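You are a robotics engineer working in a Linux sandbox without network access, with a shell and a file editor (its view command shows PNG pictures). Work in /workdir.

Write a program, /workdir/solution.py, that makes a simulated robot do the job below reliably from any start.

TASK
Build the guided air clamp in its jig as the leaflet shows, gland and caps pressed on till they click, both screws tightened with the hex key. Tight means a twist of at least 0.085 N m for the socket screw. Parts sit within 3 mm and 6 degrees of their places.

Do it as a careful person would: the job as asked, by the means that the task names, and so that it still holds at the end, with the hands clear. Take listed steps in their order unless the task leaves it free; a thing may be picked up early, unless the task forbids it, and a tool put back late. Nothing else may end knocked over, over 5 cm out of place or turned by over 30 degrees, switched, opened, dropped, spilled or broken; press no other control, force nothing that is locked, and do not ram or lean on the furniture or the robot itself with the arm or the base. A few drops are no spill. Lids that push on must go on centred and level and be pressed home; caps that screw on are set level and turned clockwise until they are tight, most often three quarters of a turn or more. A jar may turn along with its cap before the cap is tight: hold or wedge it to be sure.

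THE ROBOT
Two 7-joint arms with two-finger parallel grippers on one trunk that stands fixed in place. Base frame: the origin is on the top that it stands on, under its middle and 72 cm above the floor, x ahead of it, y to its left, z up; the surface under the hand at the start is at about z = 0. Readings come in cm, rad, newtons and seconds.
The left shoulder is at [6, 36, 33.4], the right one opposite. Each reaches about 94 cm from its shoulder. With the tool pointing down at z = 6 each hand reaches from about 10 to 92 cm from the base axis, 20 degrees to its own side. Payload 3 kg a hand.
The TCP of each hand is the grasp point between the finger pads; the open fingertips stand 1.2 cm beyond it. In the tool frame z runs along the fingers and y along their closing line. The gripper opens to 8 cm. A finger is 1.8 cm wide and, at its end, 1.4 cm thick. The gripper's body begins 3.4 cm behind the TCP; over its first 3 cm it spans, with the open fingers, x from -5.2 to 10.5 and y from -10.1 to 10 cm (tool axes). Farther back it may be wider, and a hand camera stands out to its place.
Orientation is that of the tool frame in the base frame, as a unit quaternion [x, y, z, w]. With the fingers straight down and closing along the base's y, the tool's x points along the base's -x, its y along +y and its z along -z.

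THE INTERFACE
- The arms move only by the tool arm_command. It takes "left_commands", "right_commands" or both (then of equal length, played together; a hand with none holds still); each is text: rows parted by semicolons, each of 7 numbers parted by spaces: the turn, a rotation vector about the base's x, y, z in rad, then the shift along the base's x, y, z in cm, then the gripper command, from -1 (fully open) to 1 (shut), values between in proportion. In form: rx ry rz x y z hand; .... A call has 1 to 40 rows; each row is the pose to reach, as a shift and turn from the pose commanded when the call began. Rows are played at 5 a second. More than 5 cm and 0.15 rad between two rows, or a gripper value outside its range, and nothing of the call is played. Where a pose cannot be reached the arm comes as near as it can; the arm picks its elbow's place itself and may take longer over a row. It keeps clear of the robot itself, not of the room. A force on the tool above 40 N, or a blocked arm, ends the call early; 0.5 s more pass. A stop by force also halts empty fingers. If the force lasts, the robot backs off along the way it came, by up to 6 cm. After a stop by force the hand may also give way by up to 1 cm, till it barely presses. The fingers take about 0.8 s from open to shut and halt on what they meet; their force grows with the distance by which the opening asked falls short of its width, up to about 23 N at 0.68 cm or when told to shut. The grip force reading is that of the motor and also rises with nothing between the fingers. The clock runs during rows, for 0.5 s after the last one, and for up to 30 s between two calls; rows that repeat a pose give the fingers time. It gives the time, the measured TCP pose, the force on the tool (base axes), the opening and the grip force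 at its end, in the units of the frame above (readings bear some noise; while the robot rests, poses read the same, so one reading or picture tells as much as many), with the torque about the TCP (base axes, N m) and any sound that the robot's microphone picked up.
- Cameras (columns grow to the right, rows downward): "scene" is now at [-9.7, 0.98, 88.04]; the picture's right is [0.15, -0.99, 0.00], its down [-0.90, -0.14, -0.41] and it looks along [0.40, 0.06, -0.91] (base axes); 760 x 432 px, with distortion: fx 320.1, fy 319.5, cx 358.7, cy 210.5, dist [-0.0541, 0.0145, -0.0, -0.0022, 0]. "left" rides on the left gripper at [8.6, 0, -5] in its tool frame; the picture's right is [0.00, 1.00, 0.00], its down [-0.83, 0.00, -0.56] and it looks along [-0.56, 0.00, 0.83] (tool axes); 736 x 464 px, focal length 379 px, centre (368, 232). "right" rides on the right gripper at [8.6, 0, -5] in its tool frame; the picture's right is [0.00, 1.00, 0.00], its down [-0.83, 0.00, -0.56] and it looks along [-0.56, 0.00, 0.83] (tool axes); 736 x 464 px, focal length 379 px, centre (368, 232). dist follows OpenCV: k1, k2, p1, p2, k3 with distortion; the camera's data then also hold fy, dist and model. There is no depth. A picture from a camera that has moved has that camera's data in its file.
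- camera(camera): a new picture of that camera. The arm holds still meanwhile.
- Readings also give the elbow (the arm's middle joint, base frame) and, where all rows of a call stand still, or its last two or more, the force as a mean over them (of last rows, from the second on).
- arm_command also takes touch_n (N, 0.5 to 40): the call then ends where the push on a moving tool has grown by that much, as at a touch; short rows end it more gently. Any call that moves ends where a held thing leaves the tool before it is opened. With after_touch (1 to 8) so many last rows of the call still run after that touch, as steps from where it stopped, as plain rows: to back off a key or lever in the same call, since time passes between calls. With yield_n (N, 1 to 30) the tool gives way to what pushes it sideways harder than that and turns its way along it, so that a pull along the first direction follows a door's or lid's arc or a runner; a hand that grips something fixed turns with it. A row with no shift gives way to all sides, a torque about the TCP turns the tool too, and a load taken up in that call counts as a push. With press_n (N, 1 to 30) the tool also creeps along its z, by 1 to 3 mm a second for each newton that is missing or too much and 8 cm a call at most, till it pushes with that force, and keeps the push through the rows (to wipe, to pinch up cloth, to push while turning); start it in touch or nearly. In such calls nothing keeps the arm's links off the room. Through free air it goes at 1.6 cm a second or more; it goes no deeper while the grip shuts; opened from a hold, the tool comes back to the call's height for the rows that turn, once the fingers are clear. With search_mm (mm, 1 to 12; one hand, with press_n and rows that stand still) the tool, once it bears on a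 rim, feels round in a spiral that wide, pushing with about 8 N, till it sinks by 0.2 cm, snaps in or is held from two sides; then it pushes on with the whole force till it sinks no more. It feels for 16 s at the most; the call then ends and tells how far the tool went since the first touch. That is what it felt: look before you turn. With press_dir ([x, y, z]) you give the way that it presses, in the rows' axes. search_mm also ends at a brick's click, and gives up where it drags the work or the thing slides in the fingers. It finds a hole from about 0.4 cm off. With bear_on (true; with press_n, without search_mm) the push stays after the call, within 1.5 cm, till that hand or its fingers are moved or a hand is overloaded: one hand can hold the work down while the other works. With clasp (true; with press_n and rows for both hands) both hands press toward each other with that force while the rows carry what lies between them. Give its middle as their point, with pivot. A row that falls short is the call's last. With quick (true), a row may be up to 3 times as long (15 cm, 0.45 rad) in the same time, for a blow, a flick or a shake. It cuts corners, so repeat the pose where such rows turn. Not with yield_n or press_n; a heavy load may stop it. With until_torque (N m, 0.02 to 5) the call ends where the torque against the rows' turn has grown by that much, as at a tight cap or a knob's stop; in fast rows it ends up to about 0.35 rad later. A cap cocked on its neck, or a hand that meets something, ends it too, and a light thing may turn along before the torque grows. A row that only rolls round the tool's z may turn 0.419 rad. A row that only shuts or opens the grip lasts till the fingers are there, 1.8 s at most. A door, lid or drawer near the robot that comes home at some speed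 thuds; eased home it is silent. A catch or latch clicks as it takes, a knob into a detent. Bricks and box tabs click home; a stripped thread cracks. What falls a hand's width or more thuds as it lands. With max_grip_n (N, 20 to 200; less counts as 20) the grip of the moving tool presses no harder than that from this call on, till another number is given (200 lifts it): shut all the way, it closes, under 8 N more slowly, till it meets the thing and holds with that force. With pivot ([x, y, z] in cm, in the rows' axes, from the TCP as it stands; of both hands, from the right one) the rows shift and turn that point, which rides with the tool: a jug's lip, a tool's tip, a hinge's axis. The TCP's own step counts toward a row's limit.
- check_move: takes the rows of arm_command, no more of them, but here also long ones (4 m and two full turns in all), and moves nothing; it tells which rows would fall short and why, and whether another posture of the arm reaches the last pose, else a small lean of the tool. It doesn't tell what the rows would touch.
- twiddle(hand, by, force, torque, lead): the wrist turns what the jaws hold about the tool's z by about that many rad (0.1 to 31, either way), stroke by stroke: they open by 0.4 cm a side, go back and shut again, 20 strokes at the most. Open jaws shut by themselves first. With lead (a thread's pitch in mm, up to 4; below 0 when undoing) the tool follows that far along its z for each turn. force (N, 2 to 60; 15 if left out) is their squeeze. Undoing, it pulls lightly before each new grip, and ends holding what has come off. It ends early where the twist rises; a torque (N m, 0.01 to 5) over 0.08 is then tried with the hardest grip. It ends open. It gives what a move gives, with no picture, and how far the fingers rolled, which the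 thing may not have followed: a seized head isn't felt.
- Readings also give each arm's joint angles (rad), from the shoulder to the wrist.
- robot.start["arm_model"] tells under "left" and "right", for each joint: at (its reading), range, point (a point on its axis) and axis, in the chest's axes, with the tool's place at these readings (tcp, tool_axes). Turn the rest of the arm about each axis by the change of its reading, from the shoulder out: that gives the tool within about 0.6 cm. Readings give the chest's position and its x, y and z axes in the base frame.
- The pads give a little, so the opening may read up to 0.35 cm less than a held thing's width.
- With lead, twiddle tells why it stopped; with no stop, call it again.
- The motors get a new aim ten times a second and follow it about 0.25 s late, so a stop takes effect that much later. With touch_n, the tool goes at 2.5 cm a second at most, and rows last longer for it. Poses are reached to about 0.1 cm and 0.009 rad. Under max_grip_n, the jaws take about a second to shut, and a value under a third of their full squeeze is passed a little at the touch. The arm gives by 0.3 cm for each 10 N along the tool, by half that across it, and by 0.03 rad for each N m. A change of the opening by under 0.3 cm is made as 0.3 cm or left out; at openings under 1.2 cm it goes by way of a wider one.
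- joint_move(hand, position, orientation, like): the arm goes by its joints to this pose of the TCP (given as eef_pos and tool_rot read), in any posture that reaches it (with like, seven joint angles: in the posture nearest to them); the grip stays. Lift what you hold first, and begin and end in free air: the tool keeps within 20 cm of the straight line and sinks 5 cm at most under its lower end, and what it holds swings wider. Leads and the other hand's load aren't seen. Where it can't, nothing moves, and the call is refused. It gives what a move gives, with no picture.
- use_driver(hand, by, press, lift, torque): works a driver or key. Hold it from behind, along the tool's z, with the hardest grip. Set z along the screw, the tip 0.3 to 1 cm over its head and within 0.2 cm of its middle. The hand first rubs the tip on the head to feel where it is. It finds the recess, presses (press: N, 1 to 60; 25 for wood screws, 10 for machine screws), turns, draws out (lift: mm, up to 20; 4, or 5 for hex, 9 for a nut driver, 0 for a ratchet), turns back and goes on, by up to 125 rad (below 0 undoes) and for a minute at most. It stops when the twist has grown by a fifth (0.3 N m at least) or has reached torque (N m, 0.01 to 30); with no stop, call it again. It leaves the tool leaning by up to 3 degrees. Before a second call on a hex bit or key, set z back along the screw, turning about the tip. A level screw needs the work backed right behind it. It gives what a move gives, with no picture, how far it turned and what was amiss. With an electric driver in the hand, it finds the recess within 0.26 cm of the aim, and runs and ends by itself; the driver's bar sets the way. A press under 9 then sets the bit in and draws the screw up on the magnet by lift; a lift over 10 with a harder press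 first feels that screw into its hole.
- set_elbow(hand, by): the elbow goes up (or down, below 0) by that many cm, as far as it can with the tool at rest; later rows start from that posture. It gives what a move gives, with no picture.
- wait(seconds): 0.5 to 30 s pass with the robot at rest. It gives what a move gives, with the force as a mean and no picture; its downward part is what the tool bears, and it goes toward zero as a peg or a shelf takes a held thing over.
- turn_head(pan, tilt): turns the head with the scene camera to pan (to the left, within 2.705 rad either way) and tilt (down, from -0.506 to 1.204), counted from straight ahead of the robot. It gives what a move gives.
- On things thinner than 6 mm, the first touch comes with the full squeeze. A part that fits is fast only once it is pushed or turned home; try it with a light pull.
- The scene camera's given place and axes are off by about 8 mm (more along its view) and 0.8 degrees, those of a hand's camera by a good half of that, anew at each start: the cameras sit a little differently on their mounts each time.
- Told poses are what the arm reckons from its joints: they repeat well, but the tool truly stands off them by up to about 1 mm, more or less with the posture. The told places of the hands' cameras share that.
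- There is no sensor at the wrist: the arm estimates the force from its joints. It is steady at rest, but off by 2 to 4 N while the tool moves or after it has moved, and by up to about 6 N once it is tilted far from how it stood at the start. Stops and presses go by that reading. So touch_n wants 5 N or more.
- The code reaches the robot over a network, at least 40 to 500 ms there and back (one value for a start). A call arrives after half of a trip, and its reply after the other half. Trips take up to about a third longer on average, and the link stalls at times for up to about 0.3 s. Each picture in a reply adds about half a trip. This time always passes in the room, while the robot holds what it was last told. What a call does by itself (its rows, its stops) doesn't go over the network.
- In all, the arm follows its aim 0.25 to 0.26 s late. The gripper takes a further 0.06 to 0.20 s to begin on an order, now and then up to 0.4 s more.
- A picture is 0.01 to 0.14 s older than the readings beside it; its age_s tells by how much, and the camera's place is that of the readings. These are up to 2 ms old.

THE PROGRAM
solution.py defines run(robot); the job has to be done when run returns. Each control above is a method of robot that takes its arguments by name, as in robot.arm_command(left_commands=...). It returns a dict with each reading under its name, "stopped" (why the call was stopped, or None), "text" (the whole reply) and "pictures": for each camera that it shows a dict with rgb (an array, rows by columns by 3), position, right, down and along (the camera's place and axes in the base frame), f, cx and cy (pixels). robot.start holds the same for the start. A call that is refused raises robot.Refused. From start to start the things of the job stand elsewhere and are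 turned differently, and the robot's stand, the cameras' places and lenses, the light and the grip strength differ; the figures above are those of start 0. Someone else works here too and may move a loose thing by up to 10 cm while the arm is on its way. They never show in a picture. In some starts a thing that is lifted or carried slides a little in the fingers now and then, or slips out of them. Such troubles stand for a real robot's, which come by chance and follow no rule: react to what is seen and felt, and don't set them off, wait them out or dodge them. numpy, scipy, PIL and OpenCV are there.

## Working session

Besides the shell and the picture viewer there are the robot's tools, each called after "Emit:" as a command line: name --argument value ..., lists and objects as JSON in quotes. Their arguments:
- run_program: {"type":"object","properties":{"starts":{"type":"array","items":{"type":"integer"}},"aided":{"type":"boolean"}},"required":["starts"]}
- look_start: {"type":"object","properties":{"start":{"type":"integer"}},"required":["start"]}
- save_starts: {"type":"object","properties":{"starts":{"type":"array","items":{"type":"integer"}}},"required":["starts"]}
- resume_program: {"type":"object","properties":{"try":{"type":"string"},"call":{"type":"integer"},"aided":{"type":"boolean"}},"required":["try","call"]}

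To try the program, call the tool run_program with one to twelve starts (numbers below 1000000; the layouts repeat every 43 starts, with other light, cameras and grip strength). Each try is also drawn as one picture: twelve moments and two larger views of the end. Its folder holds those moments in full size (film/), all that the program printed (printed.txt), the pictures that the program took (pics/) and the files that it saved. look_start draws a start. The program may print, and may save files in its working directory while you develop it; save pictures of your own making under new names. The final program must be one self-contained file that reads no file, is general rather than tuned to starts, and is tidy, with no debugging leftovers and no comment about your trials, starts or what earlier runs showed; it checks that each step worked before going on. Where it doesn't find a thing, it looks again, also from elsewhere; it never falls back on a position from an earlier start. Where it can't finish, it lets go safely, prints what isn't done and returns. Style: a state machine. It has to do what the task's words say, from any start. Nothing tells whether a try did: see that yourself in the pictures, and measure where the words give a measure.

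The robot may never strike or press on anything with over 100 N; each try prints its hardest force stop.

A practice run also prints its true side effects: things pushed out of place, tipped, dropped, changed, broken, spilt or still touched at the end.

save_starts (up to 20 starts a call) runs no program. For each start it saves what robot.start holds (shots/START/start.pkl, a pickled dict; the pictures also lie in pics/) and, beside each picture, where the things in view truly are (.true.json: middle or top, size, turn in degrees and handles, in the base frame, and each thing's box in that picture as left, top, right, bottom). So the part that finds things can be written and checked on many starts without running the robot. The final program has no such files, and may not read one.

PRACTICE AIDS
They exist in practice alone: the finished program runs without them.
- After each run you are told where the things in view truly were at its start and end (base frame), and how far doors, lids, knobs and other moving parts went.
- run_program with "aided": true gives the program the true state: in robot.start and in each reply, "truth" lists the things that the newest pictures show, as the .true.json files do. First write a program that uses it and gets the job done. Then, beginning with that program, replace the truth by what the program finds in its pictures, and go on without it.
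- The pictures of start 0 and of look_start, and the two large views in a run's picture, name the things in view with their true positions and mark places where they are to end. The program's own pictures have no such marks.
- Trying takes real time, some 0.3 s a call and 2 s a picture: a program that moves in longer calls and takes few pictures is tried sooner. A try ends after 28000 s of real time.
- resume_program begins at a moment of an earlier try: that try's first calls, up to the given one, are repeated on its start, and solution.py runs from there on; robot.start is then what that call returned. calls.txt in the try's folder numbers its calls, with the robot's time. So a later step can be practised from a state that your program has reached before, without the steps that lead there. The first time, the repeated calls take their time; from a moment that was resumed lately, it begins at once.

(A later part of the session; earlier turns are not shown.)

```bash
cd /workdir && ls src && wc -l src/* && cat src/k_job.py
```

```text
a_geom.py
b_shape.py
c_view.py
d_parts.py
e_kin.py
f_room.py
g_plan.py
h_arm.py
i_find.py
j_room.py
k_job.py
x_dev.py
x_exp.py
x_test_arm.py
    66 src/a_geom.py
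   100 src/b_shape.py
   120 src/c_view.py
    51 src/d_parts.py
    63 src/e_kin.py
    93 src/f_room.py
   224 src/g_plan.py
   109 src/h_arm.py
   198 src/i_find.py
   281 src/j_room.py
   483 src/k_job.py
    86 src/x_dev.py
   145 src/x_exp.py
    40 src/x_test_arm.py
  2059 total


# ----------------------------------------------------------------- the job

class Step:
    """A part, the place in the body's frame where it is let go, and the length of its way in."""

    def __init__(self, kind, seat, lead, clicks=False, falls=0.0):
        self.kind, self.seat, self.lead, self.clicks, self.falls = kind, upright(*seat), lead, clicks, falls
        self.name = "fit the " + kind
        self.tries = 0


class Tightening:
    """A screw to tighten, at its place in the body's frame."""

    def __init__(self, x):
        self.kind, self.name, self.tries = "key", "tighten a screw", 0
        self.head = upright(x, -2, 5.85)


def leaflet_steps():
    stow = Step("key", (0, 0, SOCKET), 4.6)
    stow.name = "put the key back"
    return ([Step("body", (0, 0, 0), 1.2), Step("piston", (0, 1.3, 0.8), 5.2), Step("ring", (0, 1.3, 5.8), 5.4, falls=3.7),
             Step("gland", (0, 1.3, 5.1), 6.2, clicks=True)]
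            + [Step("bush", (x, 1.3, 4.4), 1.6) for x in (3, -3)]
            + [Step("rod", (x, 1.3, 0.8), 6.1) for x in (3, -3)]
            + [Step("plate", (0, 1.3, 9), 2.2)]
            + [Step("cap", (x, 1.3, 10.2), 1.0, clicks=True) for x in (0, 3, -3)]
            + [Step("seal", (0, -2, 2.1), 0.9), Step("block", (0, -2, 2.8), 0.4)]
            + [Step("screw", (x, -2, 3.3), 1.3, falls=1.25) for x in (3, -3)]
            + [Tightening(x) for x in (3, -3)] + [stow])


BODY_IN_JIG = upright(0, -0.3, 0.8)
TIGHT_TIP = 5.25  # the key's tip is below this height on the body once a screw is down
STROKE = 5 * np.pi / 3
MAX_TRIES = 10


class Job:
    """The state machine: each state does its piece of work and returns the next state."""

    def __init__(self, robot):
        self.robot, self.room = robot, Room(robot)
        self.steps = leaflet_steps()
        self.lost = []  # kinds to look for, each with its last known place
        self.plan = None
        self.misses = 0

    @property
    def step(self):
        return self.steps[0]

    @property
    def arm(self):
        return self.room.active

    @property
    def base(self):
        """The thing that the step's part goes into, and the frame of its seat."""
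        if self.step.kind == "key" and isinstance(self.step, Step):
            holder = self.room.all("key holder")[0]
            return holder, holder.pose
        jig = self.room.all("jig")[0]
        return jig if self.step.kind == "body" else self.room.all("body")[0], jig.pose @ BODY_IN_JIG

    def run(self, state):
        while state:
            try:
                state = state()
            except Dropped:
                state = self.note_drop
            except (Trouble, self.robot.Refused) as trouble:
                print("Trouble: %s." % trouble)
                self.step.tries += 1
                state = None if state == self.give_up else self.back_off if self.step.tries < MAX_TRIES else self.give_up

    # Taking stock

    def survey(self):
        room = self.room
        for arm in room.arms:
            arm.move(raised(arm.pose, max(0, 38 - arm.pose[2, 3])))
        for height in (42, 50):
            views = room.overview(height)
            room.table = table_outline(views)
            leaflet = room.add("leaflet", find_leaflet(views, room.things, room.table)[1])
            matches = room.finder("jig", views).search()
            if matches and matches[0][0] > 0.5:
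                break
            room.things.remove(leaflet)
        else:
            return self.give_up
        jig = room.add("jig", upright(*matches[0][1][:2, 3], 0, wrap(yaw_of(matches[0][1]) + np.pi / 2, np.pi) - np.pi / 2))
        for arm in room.arms[::-1]:
            close = room.views_of_jig(arm, jig)
            arm.mount, pose, share = calibrate(close, jig.pose)
            jig.pose = pose if share > 0.6 else jig.pose
            views += close
            for view in views:
                if view.side == arm.side:
                    view.pose = view.told @ arm.mount
        leaflet.pose = room.finder("leaflet", views[:8], leaflet).climb(leaflet.pose, 0.5, (0, 1, 5))[1]
        for kind in room.take_stock(views):
            if not room.seek(kind, jig.middle, views, 12):
                self.lost.append((kind, jig.middle))
        for rack in room.all("rod rack"):
            for x in (-3, 3):
                room.add("rod", rack.pose @ upright(x, 0, SOCKET))
        return self.choose

    def lose(self, things):
        for thing in things:
            self.room.things.remove(thing)
            self.lost.append((thing.kind, thing.middle))
        return self.search

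    def search(self):
        """Looks for what has been moved or has fallen."""
        self.lost = [(kind, near) for kind, near in self.lost if not self.room.seek(kind, near)]
        return self.choose

    def note_drop(self):
        arm = self.arm
        thing, arm.held = arm.held, None
        print("The %s slipped out of the fingers." % thing.kind)
        thing.pose = upright(*arm.load[:2, 3])
        self.lose([thing])
        return self.back_off

    def back_off(self):
        """Takes the hand up out of the way."""
        arm = self.arm
        if not arm.held and arm.width < 1:
            arm.grip(min(8, arm.opening + 0.8))
        if arm.pose[2, 3] < 20:
            arm.rise(22 - arm.pose[2, 3])
        return self.put_down if arm.held else self.search

    # Fetching a part

    def choose(self):
        if not self.steps:
            return self.finish
        step = self.step
        step.tries += 1
        wanted = [thing for thing in self.room.all(step.kind) if not thing.fitted]
        if not wanted or step.tries > MAX_TRIES:
            return self.give_up
        if isinstance(step, Tightening) and not wanted[0].standing:
            self.steps.insert(0, leaflet_steps()[-1])
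            return self.choose
        seat = self.base[1] @ (raised(step.head, 0.6) if isinstance(step, Tightening) else step.seat)
        self.plan = Planner(self.room).toward(wanted, seat)
        return self.approach if self.plan else self.give_up

    def approach(self):
        room, arm, pick, thing = self.room, self.plan.arm, self.plan.pick, self.plan.thing
        if not room.travel(arm, pick.hover, pick.above) or not arm.reaches(pick.tool):
            arm.shunned.append(pick.tool)
            return self.choose
        near = [other for other in room.things if other.kind in SITES and not other.fitted
                and np.linalg.norm(other.middle - thing.middle) < 18]
        moved = room.gone(arm.look(), near)
        return self.lose(moved) if moved else self.grasp

    def sight(self, thing):
        """Fits the thing in a new picture; tells whether it is there."""
        view = self.room.screen(self.arm.look(), thing)
        fits = [fit_edges([view], thing.kind, thing.pose)]
        if fits[0][1] < 0.7:
            fits.append(fit_edges([view], thing.kind, thing.pose, (24, 16, 12, 8, 6, 4, 3, 2, 1.5), 0.6))
        pose, share = max(fits, key=lambda fit: fit[1])
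        if share > 0.45:
            thing.pose = pose
        return share > 0.45

    def grasp(self):
        arm, grip, thing = self.arm, self.plan.grip, self.plan.thing
        thing.pose = self.plan.pick.part
        arm.width = grip.opening
        tips = carried(self.plan.pick.tool[None], grip.fingers)[0, :, 2].min()
        top = apply(thing.pose, np.vstack(thing.shape.corners))[:, 2].max()
        if not arm.move(raised(self.plan.pick.tool, max(2.0, top - tips + 1))) or not self.sight(thing):
            self.lose([thing])
            return self.back_off
        if grip.width > 7:
            self.straddle(thing, grip)
        else:
            tool = thing.pose @ grip.tool
            arm.move(raised(tool, 0.8), touch_n=8) and arm.feel(tool, 8, 0.2)
            if np.linalg.norm(arm.pose[:3, 3] - tool[:3, 3]) > 0.3:
                arm.shunned.append(tool)
                self.lose([thing])
                return self.back_off
        arm.grip(0)
        if not -0.4 < arm.opening - grip.width < 0.2 + 2 * grip.spare:
            self.lose([thing])
            return self.back_off
        arm.held, arm.in_hand = thing, inverse(arm.pose) @ thing.pose
        arm.in_hand[1, 3] = inverse(grip.tool)[1, 3]
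        self.misses = 0
        return self.lift

    def straddle(self, thing, grip):
        """Gets the open fingers round a part as long as they are wide: one tip goes down first and nudges it along."""
        arm = self.arm

        def leaning(angle, slide, height):
            tip = np.array([4 * side, 0, 0.08])
            rotation = turn([0, angle * side, 0])
            return thing.pose @ frame(tip - rotation @ tip + (slide * side, 0, height), rotation) @ grip.tool

        for side in (1, -1) * 3:
            for _ in range(6):
                if arm.opening < 7.995:
                    arm.grip(7)
                    arm.grip(8)
            arm.move(leaning(0.055, 0.25, 0.9))
            arm.play([leaning(0.055, 0.25, 0.6)] + [leaning(0.055, 0.25 - 0.1 * k, 0.33) for k in (0, 0, 1, 2, 3, 4)]
                     + [leaning(0.055 * (1 - k / 8), -0.15 - 0.006 * k, 0.33) for k in range(1, 9)]
                     + [leaning(0, -0.2, height) for height in (0.2, 0.1, 0, 0)], touch_n=25)
            if arm.pose[2, 3] - leaning(0, 0, 0)[2, 3] < 0.2:
                thing.pose = thing.pose @ frame((-0.2 * side, 0, 0))
                return
            arm.move(leaning(0, 0, 2.5))
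            if not self.sight(thing):
                break
        self.lose([thing])
        raise Trouble("the fingers do not go round the %s" % thing.kind)

    def lift(self):
        arm = self.arm
        if not arm.rise(self.plan.pick.hover[2, 3] - arm.pose[2, 3]):
            raise Trouble("the %s does not come free" % arm.held.kind)
        return self.carry

    def carry(self):
        arm, place = self.arm, self.plan.place
        if not self.room.travel(arm, place.hover, place.above) or not arm.reaches(place.tool):
            arm.shunned.append(place.tool)
            return self.put_down
        if not self.plan.seated:
            return self.set_down
        return self.aim_key if isinstance(self.step, Tightening) else self.insert

    # Putting a part aside

    def put_down(self):
        """Finds a free spot for the held part."""
        arm, plan = self.arm, self.plan
        self.plan = Planner(self.room).onto_table(arm.held, [plan.pick], arm.held.kind == "key") or plan
        return self.carry if self.plan is not plan else self.give_up

    def set_down(self):
        arm, thing, part = self.arm, self.arm.held, self.plan.place.part
        arm.move(arm.holding_at(raised(part, 2.5)))
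        self.inspect(arm.look())
        arm.move(arm.holding_at(raised(part, 0.8)), touch_n=8)
        arm.feel(arm.holding_at(raised(part, -0.4)), 6, 0.1)
        thing.pose, thing.moves = shifted(arm.load, UP * (part[2, 3] - arm.load[2, 3])), thing.moves + 1
        self.let_go(-arm.pose[:3, 2] * (1, 1, 0))
        there = self.sight(thing)
        arm.rise(self.plan.place.hover[2, 3] - arm.pose[2, 3])
        return self.choose if there else self.lose([thing])

    def let_go(self, away):
        """Opens and goes up; fingers that cannot open wider than the part first slide off it sideways."""
        arm = self.arm
        arm.held = None
        arm.grip(self.plan.grip.opening)
        if self.plan.grip.width > 7:
            arm.feel(shifted(arm.pose, unit(away) * 2.6), 15, 0.15)
            arm.move(shifted(arm.pose, unit(away) * 1.4 + UP * 2))
        else:
            arm.rise(3)

    # Fitting a part

    def inspect(self, view):
        """Measures how the part sits in the fingers, where it may have slid or turned."""
        arm = self.arm
        view.screens = []
        down = view.tool[2, :3] * (-1, 0, -1)
        fits = []
        for slide, pitch in ((0, 0), (0.3, 0), (0, 0.1), (0, -0.1), (0.65, 0), (0.3, 0.2), (0.3, -0.2)):
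            start = frame(down * slide, turn([0, pitch, 0])) @ arm.in_hand
            values, share, _ = align(
                lambda change: [(view, arm.held.shape, view.tool @ frame(change[:3], turn(change[3:])) @ start, view.pose)],
                [0.15, 0.03, 0.15, 0.005, 0.05, 0.005], (8, 6, 4, 3, 2, 1.5, 1.5))
            fits.append((share - 0.06 * len(fits[:1]), frame(values[:3], turn(values[3:])) @ start))
            if share > 0.8:
                break
        share, pose = max(fits, key=lambda fit: fit[0])
        if share > 0.4:
            arm.in_hand = pose

    def measure_base(self, view):
        """The small move that takes the work from where it is thought to be to where the view shows it."""
        arm, (base, _) = self.arm, self.base
        self.room.screen(view, base, arm.held)
        if arm.held:
            view.screens.append((arm.held.shape.solids, view.tool @ arm.in_hand))
        middle, fits = UP * base.shape.height, []
        for reaches in ((6, 4, 3, 2, 1.5, 1.5), (16, 12, 8, 6, 4, 3, 2, 1.5)):
            fits.append(align(lambda change: [(view, base.shape, nudge(base.pose, change, middle), view.pose)],
                              [0.15, 0.15, 0.08, 0.003, 0.003, 0.015], reaches))
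            if fits[-1][1] > 0.7:
                break
        values, share, _ = max(fits, key=lambda fit: fit[1])
        return nudge(base.pose, values * (share > 0.4), middle) @ inverse(base.pose)

    def insert(self):
        arm, step, part = self.arm, self.step, self.plan.place.part
        beside_tower = step.kind in ("seal", "block")
        over = shifted(part, UP * 2.5 - 4 * self.base[1][:3, 1]) if beside_tower else raised(part, step.lead + 1.1)
        if not arm.move(arm.holding_at(over)):
            raise Trouble("something is in the way of the %s" % step.kind)
        view = arm.look()
        self.inspect(view)
        part = self.measure_base(view) @ part
        if step.kind in ROUNDS:
            part = spun(part, yaw_of(inverse(part) @ arm.load))
        if beside_tower:
            arm.move(arm.holding_at(raised(part, 2.5)))
        seat = self.seat = arm.holding_at(part)
        free = arm.move(raised(seat, step.lead + 0.3))
        if free and step.lead > 1.8:
            free = arm.feel(raised(seat, step.lead - 1.2))
        if free:
            arm.feel(raised(seat, -0.35 * (step.kind != "screw")), 6 + 2 * (step.lead > 1.8), 0.1 + 0.1 * (step.lead > 1.8))
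        slack = 0.6 if step.clicks else 0.32
        for _ in range(2):
            if arm.pose[2, 3] - seat[2, 3] > slack and step.kind != "screw":
                arm.press(10, search_mm=3)
        if arm.pose[2, 3] - seat[2, 3] < slack:
            return self.click if step.clicks else self.release
        self.misses += 1
        arm.rise(seat[2, 3] + step.lead + 2.5 - arm.pose[2, 3])
        if self.misses >= 3:
            raise Trouble("the %s does not go in" % step.kind)
        return self.insert

    def click(self):
        arm = self.arm
        for force in (28, 30):
            arm.sounds.clear()
            arm.press(force)
            if "snap" in "".join(arm.sounds):
                return self.release
        return self.press_with_fingertips

    def press_with_fingertips(self):
        """Lets the part go and presses on its top: on a cap's middle, or on both sides of the piston rod."""
        arm, step, thing = self.arm, self.step, self.arm.held
        part = arm.load
        self.let_go(UP)
        arm.grip(1.3 if step.kind == "gland" else 0)
        tips = carried(arm.pose[None], self.plan.grip.fingers)[0]
        tips = tips[tips[:, 2] < tips[:, 2].min() + 0.1, :3].mean(0)
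        arm.move(shifted(arm.pose, apply(part, UP * thing.shape.height) + UP * 0.5 - tips))
        arm.sounds.clear()
        arm.press(30, 15)
        arm.rise(3)
        if "snap" not in "".join(arm.sounds):
            print("The %s was pressed home, but no click was heard." % step.kind)
        return self.check_seat

    def release(self):
        self.let_go(-self.base[1][:3, 1])
        return self.check_seat

    def check_seat(self):
        arm, step, thing = self.arm, self.step, self.plan.thing
        thing.pose = raised(self.plan.place.part, -step.falls)
        view = arm.look()
        true = self.measure_base(view) @ thing.pose
        self.room.screen(view, thing)
        pose, share = fit_edges([view], thing.kind, true, (6, 4, 3, 2, 1.5), 0.08, 0.15)
        arm.rise(self.plan.place.hover[2, 3] - arm.pose[2, 3])
        self.seen = share, pose[:3, 3] - true[:3, 3]
        thing.fitted = step.kind != "key"
        self.steps.pop(0)
        return self.choose

    # Tightening

    def aim_key(self):
        """Brings the key's tip over the screw's head, with the wrist turned back for a stroke."""
        arm, (_, body) = self.arm, self.base
        head = (body @ self.step.head)[:3, 3]
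        arm.move(arm.holding_at(upright(*(head + UP * 1.6), yaw_of(arm.load))))
        room_back = arm.joints[6] - arm.chain.low[6] - 0.2
        facing = wrap(yaw_of(body) - np.pi / 2 - np.arctan2(*(arm.pose @ CAMERA)[1::-1, 3] - arm.pose[1::-1, 3]))
        turns = [angle for angle in facing + np.array([0, -2 * np.pi, 2 * np.pi]) if room_back - STROKE < angle < room_back]
        self.roll(turns[0] if turns else np.clip(facing, room_back - STROKE, room_back))
        view = arm.look()
        self.inspect(view)
        body = self.measure_base(view) @ body
        self.floor = body[2, 3]
        self.head = (body @ self.step.head)[:3, 3]
        arm.move(arm.holding_at(upright(*(self.head + UP * 0.6), yaw_of(arm.load))))
        self.depths = []
        return self.stroke

    def roll(self, angle, pace=0.4, **options):
        """Turns the key about the upright line through its tip."""
        arm = self.arm
        for step in (pace, 0.145):
            shares = np.linspace(0, 1, int(np.ceil(abs(angle) / step)) + 1)[1:]
            poses = [nudge(arm.pose, np.r_[0, 0, 0, UP * angle * share], arm.in_hand[:3, 3]) for share in shares]
            try:
                return arm.play(poses + poses[-1:] * (not options), **options) if poses else True
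            except self.robot.Refused:
                continue
        raise Trouble("the wrist does not turn")

    def draw_out(self):
        """Eases the key and lifts it out of the socket."""
        arm = self.arm
        for ease in (0.12, 0.1, -0.3, 0.2):
            self.roll(ease, 0.06)
            if arm.feel(raised(arm.pose, self.head[2] + 0.5 - arm.load[2, 3]), 8, 0.25) \
                    or arm.load[2, 3] > self.head[2] + 0.3:
                return
        raise Trouble("the key sticks in the screw")

    def stroke(self):
        arm = self.arm
        self.roll(arm.joints[6] - arm.chain.low[6] - 0.2)
        tip = upright(*self.head[:2], arm.load[2, 3], yaw_of(arm.load))
        arm.move(arm.holding_at(tip))
        arm.feel(arm.holding_at(upright(*self.head[:2], self.head[2] - 1.4, yaw_of(tip))), 5, 0.2)
        nearly_down = bool(self.depths) and min(self.depths) < TIGHT_TIP - 0.2
        free = self.roll(-STROKE, 0.14 if nearly_down else 0.4, press_n=6, until_torque=0.4)
        depth = arm.load[2, 3] - self.floor
        tight = not free and depth < TIGHT_TIP and self.confirm_tight()
        self.draw_out()
        self.depths.append(depth)
        if tight:
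            self.steps.pop(0)
            return self.next_with_key
        if len(self.depths) > 3 and min(self.depths[-3:]) > min(self.depths[:-3]) - 0.04 \
                or len(self.depths) > 1 and min(self.depths) > 5.7:
            self.step.tries += 1
            return self.aim_key if self.step.tries < MAX_TRIES else self.give_up
        return self.stroke

    def confirm_tight(self):
        """After easing off, a slow turn must meet the same hard stop."""
        self.roll(0.3, 0.1)
        return not self.roll(-0.7, 0.05, press_n=6, until_torque=0.35)

    def next_with_key(self):
        arm = self.arm
        arm.rise(7)
        if isinstance(self.step, Tightening):
            arm.move(shifted(arm.pose, ((self.base[1] @ self.step.head)[:3, 3] - arm.load[:3, 3]) * (1, 1, 0)))
            return self.aim_key
        pick = self.plan.pick
        self.plan = Plan(arm.held, pick, pick, True)
        return self.carry

    # Ending

    def finish(self):
        print("The clamp is built, both screws are tight and the key is back in its holder.")

    def give_up(self):
        arm = self.arm
        print("Not done: %s." % ", ".join(step.name for step in self.steps))
        if arm.held:
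            arm.feel(raised(arm.pose, -arm.load[2, 3] - 1), 6, 0.6)
            arm.held = None
            arm.grip(min(8, arm.opening + 1))
        arm.rise(max(0, 26 - arm.pose[2, 3]))


def run(robot):
    job = Job(robot)
    job.run(job.survey)
```

```bash
cd /workdir && cat src/h_arm.py && cat src/a_geom.py && cat mk.py && cat src/x_dev.py
```

```text
# ------------------------------------------------------------------ motion

class Trouble(Exception):
    """A step cannot go on as planned."""


class Dropped(Trouble):
    """The part has left the fingers."""


def between(start, goal, shares):
    spin = turn_vector(goal[:3, :3] @ start[:3, :3].T)
    return [frame(start[:3, 3] + share * (goal[:3, 3] - start[:3, 3]), turn(share * spin) @ start[:3, :3])
            for share in shares]


class Arm:
    def __init__(self, robot, side):
        self.robot, self.side = robot, side
        self.sign = 1 if side == "left" else -1
        start = robot.start
        self.chain = Chain(start["arm_model"][side], frame(start["chest position"], np.array(start["chest axes"]).T))
        self.mount = np.eye(4)  # how the camera truly sits, from where it is told to be
        self.width = 8.0
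        self.held, self.in_hand = None, None
        self.shunned, self.sounds = [], []
        self.read(start)

    def read(self, reply):
        self.pose = frame(reply[self.side + "_eef_pos"], Rotation.from_quat(reply[self.side + "_tool_rot"]).as_matrix())
        self.joints = np.array(reply[self.side + "_joint angles"])
        self.opening = reply[self.side + "_gripper_width"]
        self.stopped = reply["stopped"] or ""
        self.sounds.append(str(reply.get("heard", "")))
        if self.held and ("left the tool" in self.stopped or self.opening < 0.25):
            raise Dropped("the %s slipped out" % self.held.kind)

    @property
    def load(self):
        """Pose of the held part."""
        return self.pose @ self.in_hand

    def holding_at(self, pose):
        """The tool pose that puts the held part at a pose."""
        return pose @ inverse(self.in_hand)

    def shuns(self, pose):
        """Whether the pose is like one that the arm has failed at."""
        return any(np.linalg.norm(pose[:3, 3] - other[:3, 3]) < 2.5 and np.trace(pose[:3, :3] @ other[:3, :3].T) > 2.95
                   for other in self.shunned)

    def rows(self, poses):
        rows = [np.r_[turn_vector(pose[:3, :3] @ self.pose[:3, :3].T), pose[:3, 3] - self.pose[:3, 3], 1 - self.width / 4]
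                for pose in poses]
        return {self.side + "_commands": ";".join(" ".join("%.4f" % value for value in row) for row in rows)}

    def reaches(self, goal):
        return "would fall short" not in self.robot.check_move(**self.rows(between(self.pose, goal, (0.3, 0.6, 0.8, 1))))["text"]

    def play(self, poses, **options):
        """Moves through the poses; tells whether nothing stopped the move."""
        self.read(self.robot.arm_command(**self.rows(poses), **options))
        return not self.stopped

    def move(self, goal, step=3.0, **options):
        """A straight move that starts and ends gently."""
        spin = np.linalg.norm(turn_vector(goal[:3, :3] @ self.pose[:3, :3].T))
        count = int(np.clip(np.ceil(1.5 * max(np.linalg.norm(goal[:3, 3] - self.pose[:3, 3]) / step, spin / 0.12)), 1, 39))
        shares = np.arange(1, count + 1) / count
        return self.play(between(self.pose, goal, shares ** 2 * (3 - 2 * shares)) + [goal], **options)

    def feel(self, goal, touch=6.0, step=0.12):
        """A slow straight move that ends at a touch."""
        count = int(np.clip(np.ceil(np.linalg.norm(goal[:3, 3] - self.pose[:3, 3]) / step), 1, 40))
        return self.play(between(self.pose, goal, np.arange(1, count + 1) / count), touch_n=touch)

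    def press(self, force, rows=10, **options):
        self.play([self.pose] * rows, press_n=force, press_dir=[0, 0, -1], **options)

    def rise(self, height):
        return self.move(raised(self.pose, height))

    def grip(self, width):
        self.width = float(np.clip(width, 0, 8))
        self.play([self.pose] * 3)

    def swing(self, pose, joints):
        self.read(self.robot.joint_move(hand=self.side, position=pose[:3, 3].tolist(), like=joints.tolist(),
                                        orientation=Rotation.from_matrix(pose[:3, :3]).as_quat().tolist()))
        if self.stopped:
            raise Trouble("the %s arm was stopped on its way" % self.side)

    def glide(self, pose, joints):
        """Follows the straight line in joint space, in pieces that are nearly straight for the tool too."""
        for pieces in (1, 2, 3, 4):
            path = np.linspace(self.joints, joints, 8 * pieces + 1)
            tools = self.chain.forward(path)[0]
            tracks = [tools[8 * k:8 * k + 9, :3, 3] for k in range(pieces)]
            if all(np.linalg.norm(track - np.linspace(track[0], track[-1], 9), axis=1).max() < 16
                   and track[:, 2].min() > track[::8, 2].min() - 4 for track in tracks):
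                break
        for k in range(8, 8 * pieces, 8):
            self.swing(tools[k], path[k])
        self.swing(pose, joints)

    def look(self):
        return View(self.robot.camera(camera=self.side)["pictures"][self.side], self.mount, self.opening, self.side)
import itertools

import cv2
import numpy as np
from scipy.spatial.transform import Rotation

UP = np.array([0.0, 0.0, 1.0])
SIDES = ("left", "right")


# ---------------------------------------------------------------- geometry

def turn(vector):
    """Rotation matrix of a rotation vector."""
    return Rotation.from_rotvec(vector).as_matrix()


def turn_vector(matrix):
    return Rotation.from_matrix(matrix).as_rotvec()


def frame(position=(0, 0, 0), rotation=None):
    """Homogeneous 4 x 4 pose."""
    pose = np.eye(4)
    pose[:3, 3] = position
    if rotation is not None:
        pose[:3, :3] = rotation
    return pose


def upright(x, y, z=0.0, yaw=0.0):
    return frame((x, y, z), turn(UP * yaw))


def inverse(pose):
    return frame(-pose[:3, :3].T @ pose[:3, 3], pose[:3, :3].T)


def apply(pose, points):
    return np.asarray(points, float) @ pose[:3, :3].T + pose[:3, 3]


def shifted(pose, shift):
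    return frame(pose[:3, 3] + shift, pose[:3, :3])


def raised(pose, height):
    return shifted(pose, UP * height)


def yaw_of(pose):
    return np.arctan2(pose[1, 0], pose[0, 0])


def wrap(angle, period=2 * np.pi):
    return (angle + period / 2) % period - period / 2


def unit(vectors):
    return vectors / np.maximum(np.linalg.norm(vectors, axis=-1, keepdims=True), 1e-9)


def tool_axes(yaw, tilt):
    """Tool pointing down with a level closing line; a positive tilt lifts the camera's side."""
    return turn(UP * yaw) @ turn([0, tilt, 0]) @ np.diag([-1.0, 1.0, -1.0])

import sys,pickle,base64
PARTS=('a_geom','b_shape','c_view','d_parts','e_kin','f_room','g_plan','h_arm','i_find','j_room','k_job')
src=''.join(open(f'/workdir/src/{f}.py').read() for f in PARTS)
args=sys.argv[1:]
if 'final' not in args:
    src+=open('/workdir/src/x_dev.py').read()
    for a in args:
        if a.endswith('.pkl'): src+='\nSTATE=pickle.loads(base64.b64decode(%r))\n'%base64.b64encode(open(a,'rb').read()).decode()
        elif a.endswith('.py'): src+=open(a).read()
open('/workdir/solution.py','w').write(src); compile(src,'s','exec')


import pickle, os, time, builtins, traceback, base64, sys
np.set_printoptions(precision=2,suppress=True,linewidth=200)
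LOG=open('log.txt','w')
def log(*a): builtins.print(*a,file=LOG,flush=True)
def print(*a): builtins.print(*a); log('PRINT',*a)
NAMES={'cylinder body':'body','piston':'piston','bumper ring':'ring','rod gland':'gland','guide bush':'bush','guide rod':'rod','push plate':'plate','lock cap':'cap','seal plate':'seal','port block':'block','socket screw':'screw','tee handle hex key':'key','leaflet':'leaflet'}
D={'calls':0,'clock':0,'n':0,'job':None,'truth':[],'view':None}
class Spy:
    def __init__(s,r): s.r=r; s.start=r.start; s.Refused=r.Refused
    def __getattr__(s,k):
        f=getattr(s.r,k)
        def g(**o):
            try: r=f(**o)
            except s.Refused as e:
                log('      REFUSED',k,str(e)[:150]); raise
            finally: D['calls']+=1
            D['clock']=r.get('clock',D['clock']); D['reply']=r
            if k=='camera': D['truth']=r.get('truth',[])
            if k=='check_move' and 'short' in r['text']: log('      CHECK',r['text'][:170])
            return r
        return g
_play=Arm.play
def play(a,poses,**o):
    try: return _play(a,poses,**o)
    finally:
        r=D['reply']; e=a.pose[:3,3]-poses[-1][:3,3]
        if a.stopped or r.get('heard') or 'press_n' in o or np.linalg.norm(e)>.3 or abs(a.opening-getattr(a,'lw',8))>.12 and a.width==0:
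            log(f'      [{len(poses)} {" ".join(f"{k[:6]}={v}" for k,v in o.items() if k!="press_dir")}] z={a.pose[2,3]:.2f} err',e,'f',r[a.side+'_force'],'w',a.opening,a.stopped[:60],r.get('heard',''),('T %s'%r[a.side+'_ft_torque'][2]) if 'until_torque' in o else '')
        a.lw=a.opening
Arm.play=play
_look=Arm.look
def look(a):
    v=_look(a); D['n']+=1; v.n=D['n']; D['view']=v
    job=D['job']
    pickle.dump({'jpg':cv2.imencode('.png',v.rgb[:,:,::-1].astype(np.uint8))[1],'told':v.told,'mount':a.mount,'w':v.opening,'side':a.side,'truth':D['truth'],'f':v.focal,'c':v.centre,
       'things':[(t.kind,t.pose,t.fitted) for t in job.room.things if t is not a.held],'held':a.held and (a.held.kind,a.in_hand),'table':job.room.table},open(f'v{v.n:03d}.pkl','wb'))
    return v
Arm.look=look
_align=align
def align(scene,spread,reaches=(4,3,2,1.5,1.5)):
    r=_align(scene,spread,reaches); who=sys._getframe(1).f_code.co_name; up=sys._getframe(2).f_code.co_name
    if who in('inspect','measure_base','calibrate') or up in('sight','check_seat'):
        items=scene(r[0]); v=items[-1][0]
        log(f'      {who if who!="fit_edges" else up} v{v.n}',r[0][:3],np.degrees(r[0][3:6]).round(1),f'{r[1]:.2f}/{r[2]}')
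        if len(items)==1:
            k=next(k for k,s in SHAPES.items() if s is items[0][1]); pickle.dump((k,items[0][2],r[1],v.screens),open(f'v{v.n:03d}.fit','ab'))
    return r
def against_truth(t):
    c=[u for u in D['truth'] if NAMES.get(u['name'])==t.kind]
    if not c: return ''
    u=min(c,key=lambda u:np.linalg.norm(u['centre']-t.middle)); return f"TRUE {u['centre']} tilt {u['tilt']} yaw {u['yaw']}"
_seek=Room.seek
def seek(room,kind,near,*a):
    t=_seek(room,kind,near,*a)
    log('   SEEK',kind,near,'->',t and (t.middle,'tilt',round(np.degrees(np.arccos(t.pose[2,2].clip(-1,1)))),against_truth(t)),f'v{D["n"]}')
    return t
Room.seek=seek
def save(job):
    r=job.room
    pickle.dump({'mounts':[a.mount for a in r.arms],'things':[(t.kind,t.pose,t.fitted) for t in r.things],'table':r.table,'left':len(job.steps),'lost':job.lost,'active':r.arms.index(r.active)},open(f's{D["calls"]:04d}.pkl','wb'))
def watch(name):
    f=getattr(Job,name)
    def g(job):
        if name=='choose': save(job)
        if name not in('lift','carry','release','approach'): log(f'{name} call {D["calls"]} t={D["clock"]:.0f}',job.steps[0].kind if name=='choose' and job.steps else '')
        n=f(job)
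        if name=='choose' and n and n.__name__=='approach':
            p=job.plan; log('   PLAN',p.thing.kind,p.arm.side,'seat' if p.seated else f'aside {p.place.part[:3,3]}',f'c{p.cost:.1f} tilt',round(np.degrees(np.arcsin(p.pick.tool[2,0]))),'from',p.thing.middle,'grip',p.grip.tool[:3,3],'w',p.grip.width)
        if name=='insert' and job.arm.held: log(f'      height {job.arm.pose[2,3]-job.seat[2,3]:.2f}')
        if name=='stroke': log(f'      depth {job.depths[-1]:.2f}')
        if name=='survey': log('   STOCK lost',job.lost)
        return n
    g.__name__=name; setattr(Job,name,g)
for name in [k for k,v in vars(Job).items() if callable(v) and v.__code__.co_argcount==1 and k not in('draw_out','confirm_tight')]: watch(name)
STATE=None
def run(robot):
    job=D['job']=Job(Spy(robot)); first=job.survey
    if STATE:
        r=job.room; r.things[:]=[]; r.table=STATE['table']; job.steps=job.steps[-STATE['left']:]; job.lost=STATE['lost']; r.active=r.arms[STATE['active']]; first=job.choose
        for a,m in zip(r.arms,STATE['mounts']): a.mount=m; a.width=min(8,a.opening)
        for k,p,f in STATE['things']: r.add(k,p).fitted=f
    try: job.run(first)
    except Exception: print(traceback.format_exc())
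    log('END',D['clock'])
```

```bash
cd /workdir && cat src/b_shape.py src/c_view.py src/d_parts.py
```

```text
# ------------------------------------------------------------------ shapes

def box(x, y, length, width, foot, top):
    """A solid is (is round, centre, half sizes)."""
    return False, np.array([x, y, (foot + top) / 2]), np.array([length, width, top - foot]) / 2


def disc(x, y, diameter, foot, top):
    return (True,) + box(x, y, diameter, diameter, foot, top)[1:]


def circle(x, y, diameter, z):
    """An edge is (points, tangents)."""
    angles = np.linspace(0, 2 * np.pi, 32, endpoint=False)
    spokes = np.c_[np.cos(angles), np.sin(angles), 0 * angles]
    return spokes * diameter / 2 + (x, y, z), np.cross(UP, spokes)


def line(start, end):
    start, end = np.array(start, float), np.array(end, float)
    count = int(np.clip(round(np.linalg.norm(end - start) * 3.1), 3, 16))
    points = start + (np.arange(count)[:, None] + 0.5) / count * (end - start)
    return points, np.tile(unit(end - start), (count, 1))


def rectangle(x, y, length, width, z):
    corners = [(x + i * length / 2, y + j * width / 2, z) for i, j in ((1, 1), (-1, 1), (-1, -1), (1, -1))]
    return [line(corners[i - 1], corners[i]) for i in range(4)]


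def solid_edges(solid):
    is_round, (x, y, z), (a, b, c) = solid
    if is_round:
        return [circle(x, y, 2 * a, z + c), circle(x, y, 2 * a, z - c)]
    posts = [line((x + i * a, y + j * b, z - c), (x + i * a, y + j * b, z + c)) for i in (-1, 1) for j in (-1, 1)]
    return rectangle(x, y, 2 * a, 2 * b, z + c) + rectangle(x, y, 2 * a, 2 * b, z - c) + posts


def solid_corners(solid):
    is_round, centre, half = solid
    if is_round:
        return np.vstack([points[::2] for points, _ in solid_edges(solid)])
    return centre + half * np.array([(i, j, k) for i in (-1, 1) for j in (-1, 1) for k in (-1, 1)])


def hidden(points, eye, solids):
    """Which points one of the solids hides from the eye."""
    rays = eye - points
    rays = np.where(np.abs(rays) < 1e-6, 1e-6, rays)
    result = np.zeros(len(points), bool)
    for is_round, centre, half in solids:
        start, half = points - centre, half - 0.02
        first, second = (-half - start) / rays, (half - start) / rays
        enter, leave = np.minimum(first, second).max(1), np.maximum(first, second).min(1)
        if is_round:
            square = (rays[:, :2] ** 2).sum(1)
            middle = -(start[:, :2] * rays[:, :2]).sum(1) / square
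            spread = middle ** 2 - ((start[:, :2] ** 2).sum(1) - half[0] ** 2) / square
            root = np.sign(spread) * np.sqrt(np.abs(spread))
            enter, leave = np.maximum(enter, middle - root), np.minimum(leave, middle + root)
        result |= np.maximum(enter, 0) < np.minimum(leave, 1)
    return result


class Shape:
    """Boxes and upright cylinders, with the edges that a picture shows of them.

    Plain solids show no edges. Hulls, where given, are what shows of a thing whose solids hold a safety margin."""

    def __init__(self, solids, marks=(), plain=(), hulls=None):
        self.solids = list(solids) + list(plain)
        self.rounds = [solid for solid in solids if solid[0]]
        self.edges = [edge for solid in solids for edge in solid_edges(solid)] + list(marks)
        self.corners = [solid_corners(solid) for solid in self.solids]
        self.hulls = hulls or self.corners
        self.height = max(centre[2] + half[2] for _, centre, half in self.solids)
        self.radius = max(np.hypot(*corners[:, :2].T).max() for corners in self.corners)

    def outline(self, eye):
        """Points and tangents of all edges, with the cylinders' flanks as seen from the eye."""
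        edges = list(self.edges)
        for _, centre, half in self.rounds:
            away = eye[:2] - centre[:2]
            spread = np.arccos(min(1, half[0] / max(np.linalg.norm(away), 1e-6)))
            for angle in np.arctan2(away[1], away[0]) + np.array([-spread, spread]):
                middle = centre + half[0] * np.array([np.cos(angle), np.sin(angle), 0])
                edges.append(line(middle - UP * half[2], middle + UP * half[2]))
        return np.vstack([edge[0] for edge in edges]), np.vstack([edge[1] for edge in edges])


def finger_solids(opening):
    solids = []
    for sign in (-1, 1):
        inner = sign * opening / 2
        solids += [box(0, inner + sign * 0.68, 1.85, 1.4, -0.7, 1.2),
                   box(0, inner + sign * 1.25, 2.1, 1.4, -1.6, -0.6),
                   box(0, inner + sign * 1.7, 2.2, 1.5, -3.4, -1.6)]
    return solids


# ---------------------------------------------------------------- pictures

class View:
    """A hand camera's picture with the poses of camera and tool."""

    def __init__(self, picture, mount, opening, side=None):
        self.rgb = np.asarray(picture["rgb"], np.float32)
        self.smooth = cv2.GaussianBlur(self.rgb, (0, 0), 0.8)
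        self.size = np.array(self.rgb.shape[1::-1])
        self.focal = picture["f"]
        self.centre = np.array([picture["cx"], picture["cy"]]) - 0.5
        axes = turn(turn_vector(np.array([picture[key] for key in ("right", "down", "along")], float).T))
        self.told = frame(picture["position"], axes)
        self.pose = self.told @ mount
        self.tool = self.told @ inverse(CAMERA)
        self.opening, self.side = opening, side
        self.screens = []
        self.labels = None

    def project(self, points, pose=None):
        local = apply(inverse(self.pose if pose is None else pose), points)
        return local[..., :2] / np.maximum(local[..., 2:], 0.5) * self.focal + self.centre

    def on_level(self, pixels, z):
        """Where the rays of the pixels meet a height."""
        flat = (np.asarray(pixels, float) - self.centre) / self.focal
        rays = np.concatenate([flat, np.ones_like(flat[..., :1])], -1) @ self.pose[:3, :3].T
        return self.pose[:3, 3] + rays * (z - self.pose[2, 3]) / np.minimum(rays[..., 2:], -0.02)

    def inside(self, pixels, border=3):
        return ((pixels > border) & (pixels < self.size - 1 - border)).all(-1)

    def covered(self, points):
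        """Which points lie behind the fingers or behind other known things."""
        fingers = [(False, centre, half + 0.06) for _, centre, half in finger_solids(self.opening)]
        result = np.zeros(len(points), bool)
        for solids, pose in [(fingers, self.tool)] + self.screens:
            back = inverse(pose)
            result |= hidden(apply(back, points), apply(back, self.pose[:3, 3]), solids)
        return result

    def contrast(self, pixels, normals, offsets):
        """Relative colour step across each normal, at each offset along it."""
        spots = pixels[:, None] + normals[:, None] * offsets[:, None]
        before, after = (cv2.remap(self.smooth, (spots + normals[:, None] * side).astype(np.float32), None,
                                   cv2.INTER_LINEAR, borderMode=cv2.BORDER_REPLICATE) for side in (-0.8, 0.8))
        level = (before + after).mean((1, 2))[:, None] / 2
        return np.linalg.norm(after - before, axis=2) / (level + 30)


def trace(view, shape, pose, camera=None, visibility=True):
    """Pixels of a shape's edges; with visibility also their normals and which of them show."""
    camera = view.pose if camera is None else camera
    eye = apply(inverse(pose), camera[:3, 3])
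    points, tangents = shape.outline(eye)
    world = apply(pose, points)
    pixels = view.project(world, camera)
    if not visibility:
        return pixels
    along = view.project(apply(pose, points + 0.01 * tangents), camera) - pixels
    shown = view.inside(pixels) & ~hidden(points, eye, shape.solids) & ~view.covered(world)
    shown &= np.linalg.norm(along, axis=1) > 0.03
    return pixels, unit(along[:, ::-1] * (1, -1)), shown


def edge_offsets(view, pixels, normals, reach):
    """Offset to the best edge near each pixel, and how distinct that edge is (0 to 1)."""
    offsets = np.arange(-reach - 1, reach + 1.01, 0.5)
    steps = view.contrast(pixels, normals, offsets)
    middle = steps[:, 1:-1]
    peaks = (middle >= steps[:, :-2]) & (middle > steps[:, 2:])
    merit = peaks * np.sqrt(middle) * np.exp(-0.7 * (offsets[1:-1] / reach) ** 2)
    rows, best = np.arange(len(pixels)), merit.argmax(1) + 1
    low, top, high = steps[rows, best - 1], steps[rows, best], steps[rows, best + 1]
    fine = np.clip(0.25 * (high - low) / np.maximum(2 * top - low - high, 1e-6), -0.3, 0.3)
    return offsets[best] + fine, np.clip((top - 0.04) / 0.12, 0, 1) * peaks[rows, best - 1]


def align(scene, spread, reaches=(4, 3, 2, 1.5, 1.5)):
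    """Fits parameters so that edges fall on the pictures' edges.

    scene(parameters) lists (view, shape, pose, camera pose); spread is each parameter's
    expected size. Returns the parameters, the share of edge points found and their number."""
    spread = np.asarray(spread, float)
    values = np.zeros(len(spread))
    share, count = 0.0, 0
    for reach in reaches:
        items = scene(values)
        nudged = [scene(values + step) for step in np.diag(spread * 1e-3)]
        slopes, offsets, weights = [], [], []
        for index, item in enumerate(items):
            pixels, normals, shown = trace(*item)
            if not shown.any():
                continue
            offset, weight = edge_offsets(item[0], pixels[shown], normals[shown], reach)
            moves = np.array([trace(*other[index], visibility=False) - pixels for other in nudged])
            slopes.append((moves * normals).sum(2).T[shown] * 1e3)
            offsets.append(offset)
            weights.append(weight)
        if not slopes:
            return values, 0.0, 0
        slopes, offsets, weights = np.vstack(slopes), np.concatenate(offsets), np.concatenate(weights)
        step, rest = np.zeros(len(spread)), offsets
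        for scale in (reach, reach / 2, reach / 3):
            trust = weights / (1 + (rest / scale) ** 2) ** 2 / 2
            step = np.linalg.solve(slopes.T @ (slopes * trust[:, None]) + np.eye(len(spread)),
                                   slopes.T @ (trust * offsets) - values / spread)
            rest = offsets - slopes @ step
        values = values + step * spread
        share, count = float(np.mean((weights > 0.2) & (np.abs(rest) < 1.3))), len(rest)
    return values, share, count


def nudge(pose, change, about=(0, 0, 0)):
    """The pose after a shift and a turn (six numbers, base axes) about one of its points."""
    point = apply(pose, about)
    rotation = turn(change[3:6])
    return frame(point + change[:3] - rotation @ point, rotation) @ pose



# ------------------------------------------------------------------- parts
# Sizes are in cm. A part's frame has its origin under its middle and x along its length.

CAMERA = frame((8.62, 0, -5.01), turn(turn_vector([[0, -0.8269, -0.5624], [1, 0, 0], [0, -0.5624, 0.8269]])))


def holes(places, y, diameter, z):
    return [circle(x, y, diameter, z) for x in places]


def rack(length, width, height, places, bore):
    feet = [box(side * (length / 2 + 1), 0, 2, 2.36, 0, 0.4) for side in (-1, 1)]
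    return Shape([box(0, 0, length, width, 0, height)] + feet, holes(places, 0, bore, height))


SHAPES = {
    "jig": Shape([disc(i * 5.91, j * 4, 0.97, 1.97, 2.35) for i in (-1, 1) for j in (-1, 1)],
                 rectangle(0, 0, 13.93, 10.33, 1.97) + rectangle(0, -0.3, 9.01, 6.79, 1.97),
                 [box(i * 5.75, 0, 2.45, 10.35, 0, 1.97) for i in (-1, 1)]
                 + [box(0, 4.14, 13.95, 2.07, 0, 1.97), box(0, -4.44, 13.95, 1.47, 0, 1.97), box(0, 0, 13.95, 10.35, 0, 0.8)]),
    "body": Shape([box(0, 1.3, 8.8, 4, 0, 6), box(0, -2, 8.8, 2.6, 0, 2.1)]
                  + [disc(x, -2, 0.57, 2.1, 2.95) for x in (-1.2, 1.2)],
                  holes([0], 1.3, 2.48, 6) + holes([-3, 3], 1.3, 1.58, 6) + holes([-3, 3], -2, 0.68, 2.1)),
    "piston": Shape([disc(0, 0, 2.42, 0, 1.3), disc(0, 0, 1, 1.3, 8.2), disc(0, 0, 0.68, 8.2, 10.4)]),
    "ring": Shape([disc(0, 0, 2.3, 0, 0.95)], holes([0], 0, 1.1, 0.95)),
    "gland": Shape([disc(0, 0, 3.3, 0.9, 1.8), disc(0, 0, 2.4, 0, 0.9)], holes([0], 0, 1.16, 1.8)),
    "bush": Shape([disc(0, 0, 2.13, 1.6, 2.5), disc(0, 0, 1.48, 0, 1.6)], holes([0], 0, 1.2, 2.5)),
    "rod": Shape([disc(0, 0, 1, 0, 8.2), disc(0, 0, 0.68, 8.2, 10.4)]),
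    "plate": Shape([box(0, 0, 8.8, 3, 0, 1.2)], holes([-3, 0, 3], 0, 0.82, 1.2)),
    "cap": Shape([disc(0, 0, 1.8, 0, 1.27)], holes([0], 0, 1.44, 1.5) + holes([0], 0, 0.75, 0),
                 [disc(0, 0, 1.4, 1.27, 1.5)]),
    "seal": Shape([box(0, 0, 7.97, 2.36, 0, 0.66)], holes([-3, -1.2, 1.2, 3], 0, 0.7, 0.66)),
    "block": Shape([box(0, 0, 8, 2.4, 0, 1.8)] + [disc(x, 0, 1.25, 1.8, 3) for x in (-1.1, 1.1)],
                   holes([-3, 3], 0, 0.7, 1.8)),
    "screw": Shape([disc(0, 0, 1, 3.2, 3.8), disc(0, 0, 0.58, 0, 3.2)]),
    "key": Shape([box(0, 0, 6.32, 1.92, 12.3, 14.05), disc(0, 0, 0.48, 0, 12.3)]),
    "rod rack": rack(9.58, 3.18, 2.98, [-3, 3], 1.2),
    "bush rack": rack(8.38, 3.18, 2.3, [-2.6, 2.6], 1.69),
    "screw rack": rack(7.18, 2.78, 2.18, [-2.2, 2.2], 0.6),
    "key holder": rack(3.58, 3.18, 4.98, [0], 0.6),
    "leaflet": Shape([], [], [box(0, 0, 42.5, 20 - 19.3 * step / 8, 0, 26.6 * (step + 1) / 8) for step in range(8)],
                     [np.vstack([solid_corners(box(0, 0, 42, 19.2, 0, 0)), solid_corners(box(0, 0, 42, 1, 0, 26.5))])]),
    "mast": Shape([], [], [disc(0, 0, 12, 0, 6), box(1, 0, 14.4, 9, 0, 12), box(-5, 0, 13, 8, 0, 90)],
                  [solid_corners(solid) for solid in (disc(0, 0, 11, 0, 6), box(0, 0, 13.4, 7, 4, 12), box(-5, 0, 13, 8, 0, 90))]),
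    "arm base": Shape([], [], [disc(0, 0, 20.4, 0, 45), box(-6.5, 0, 14, 19.5, 0, 2.5)],
                      [solid_corners(solid) for solid in (disc(0, 0, 14.6, 0, 40), box(-6.5, 0, 14, 19.5, 0, 2))]),
}
ROUNDS = ("piston", "ring", "gland", "bush", "rod", "cap", "screw")
```

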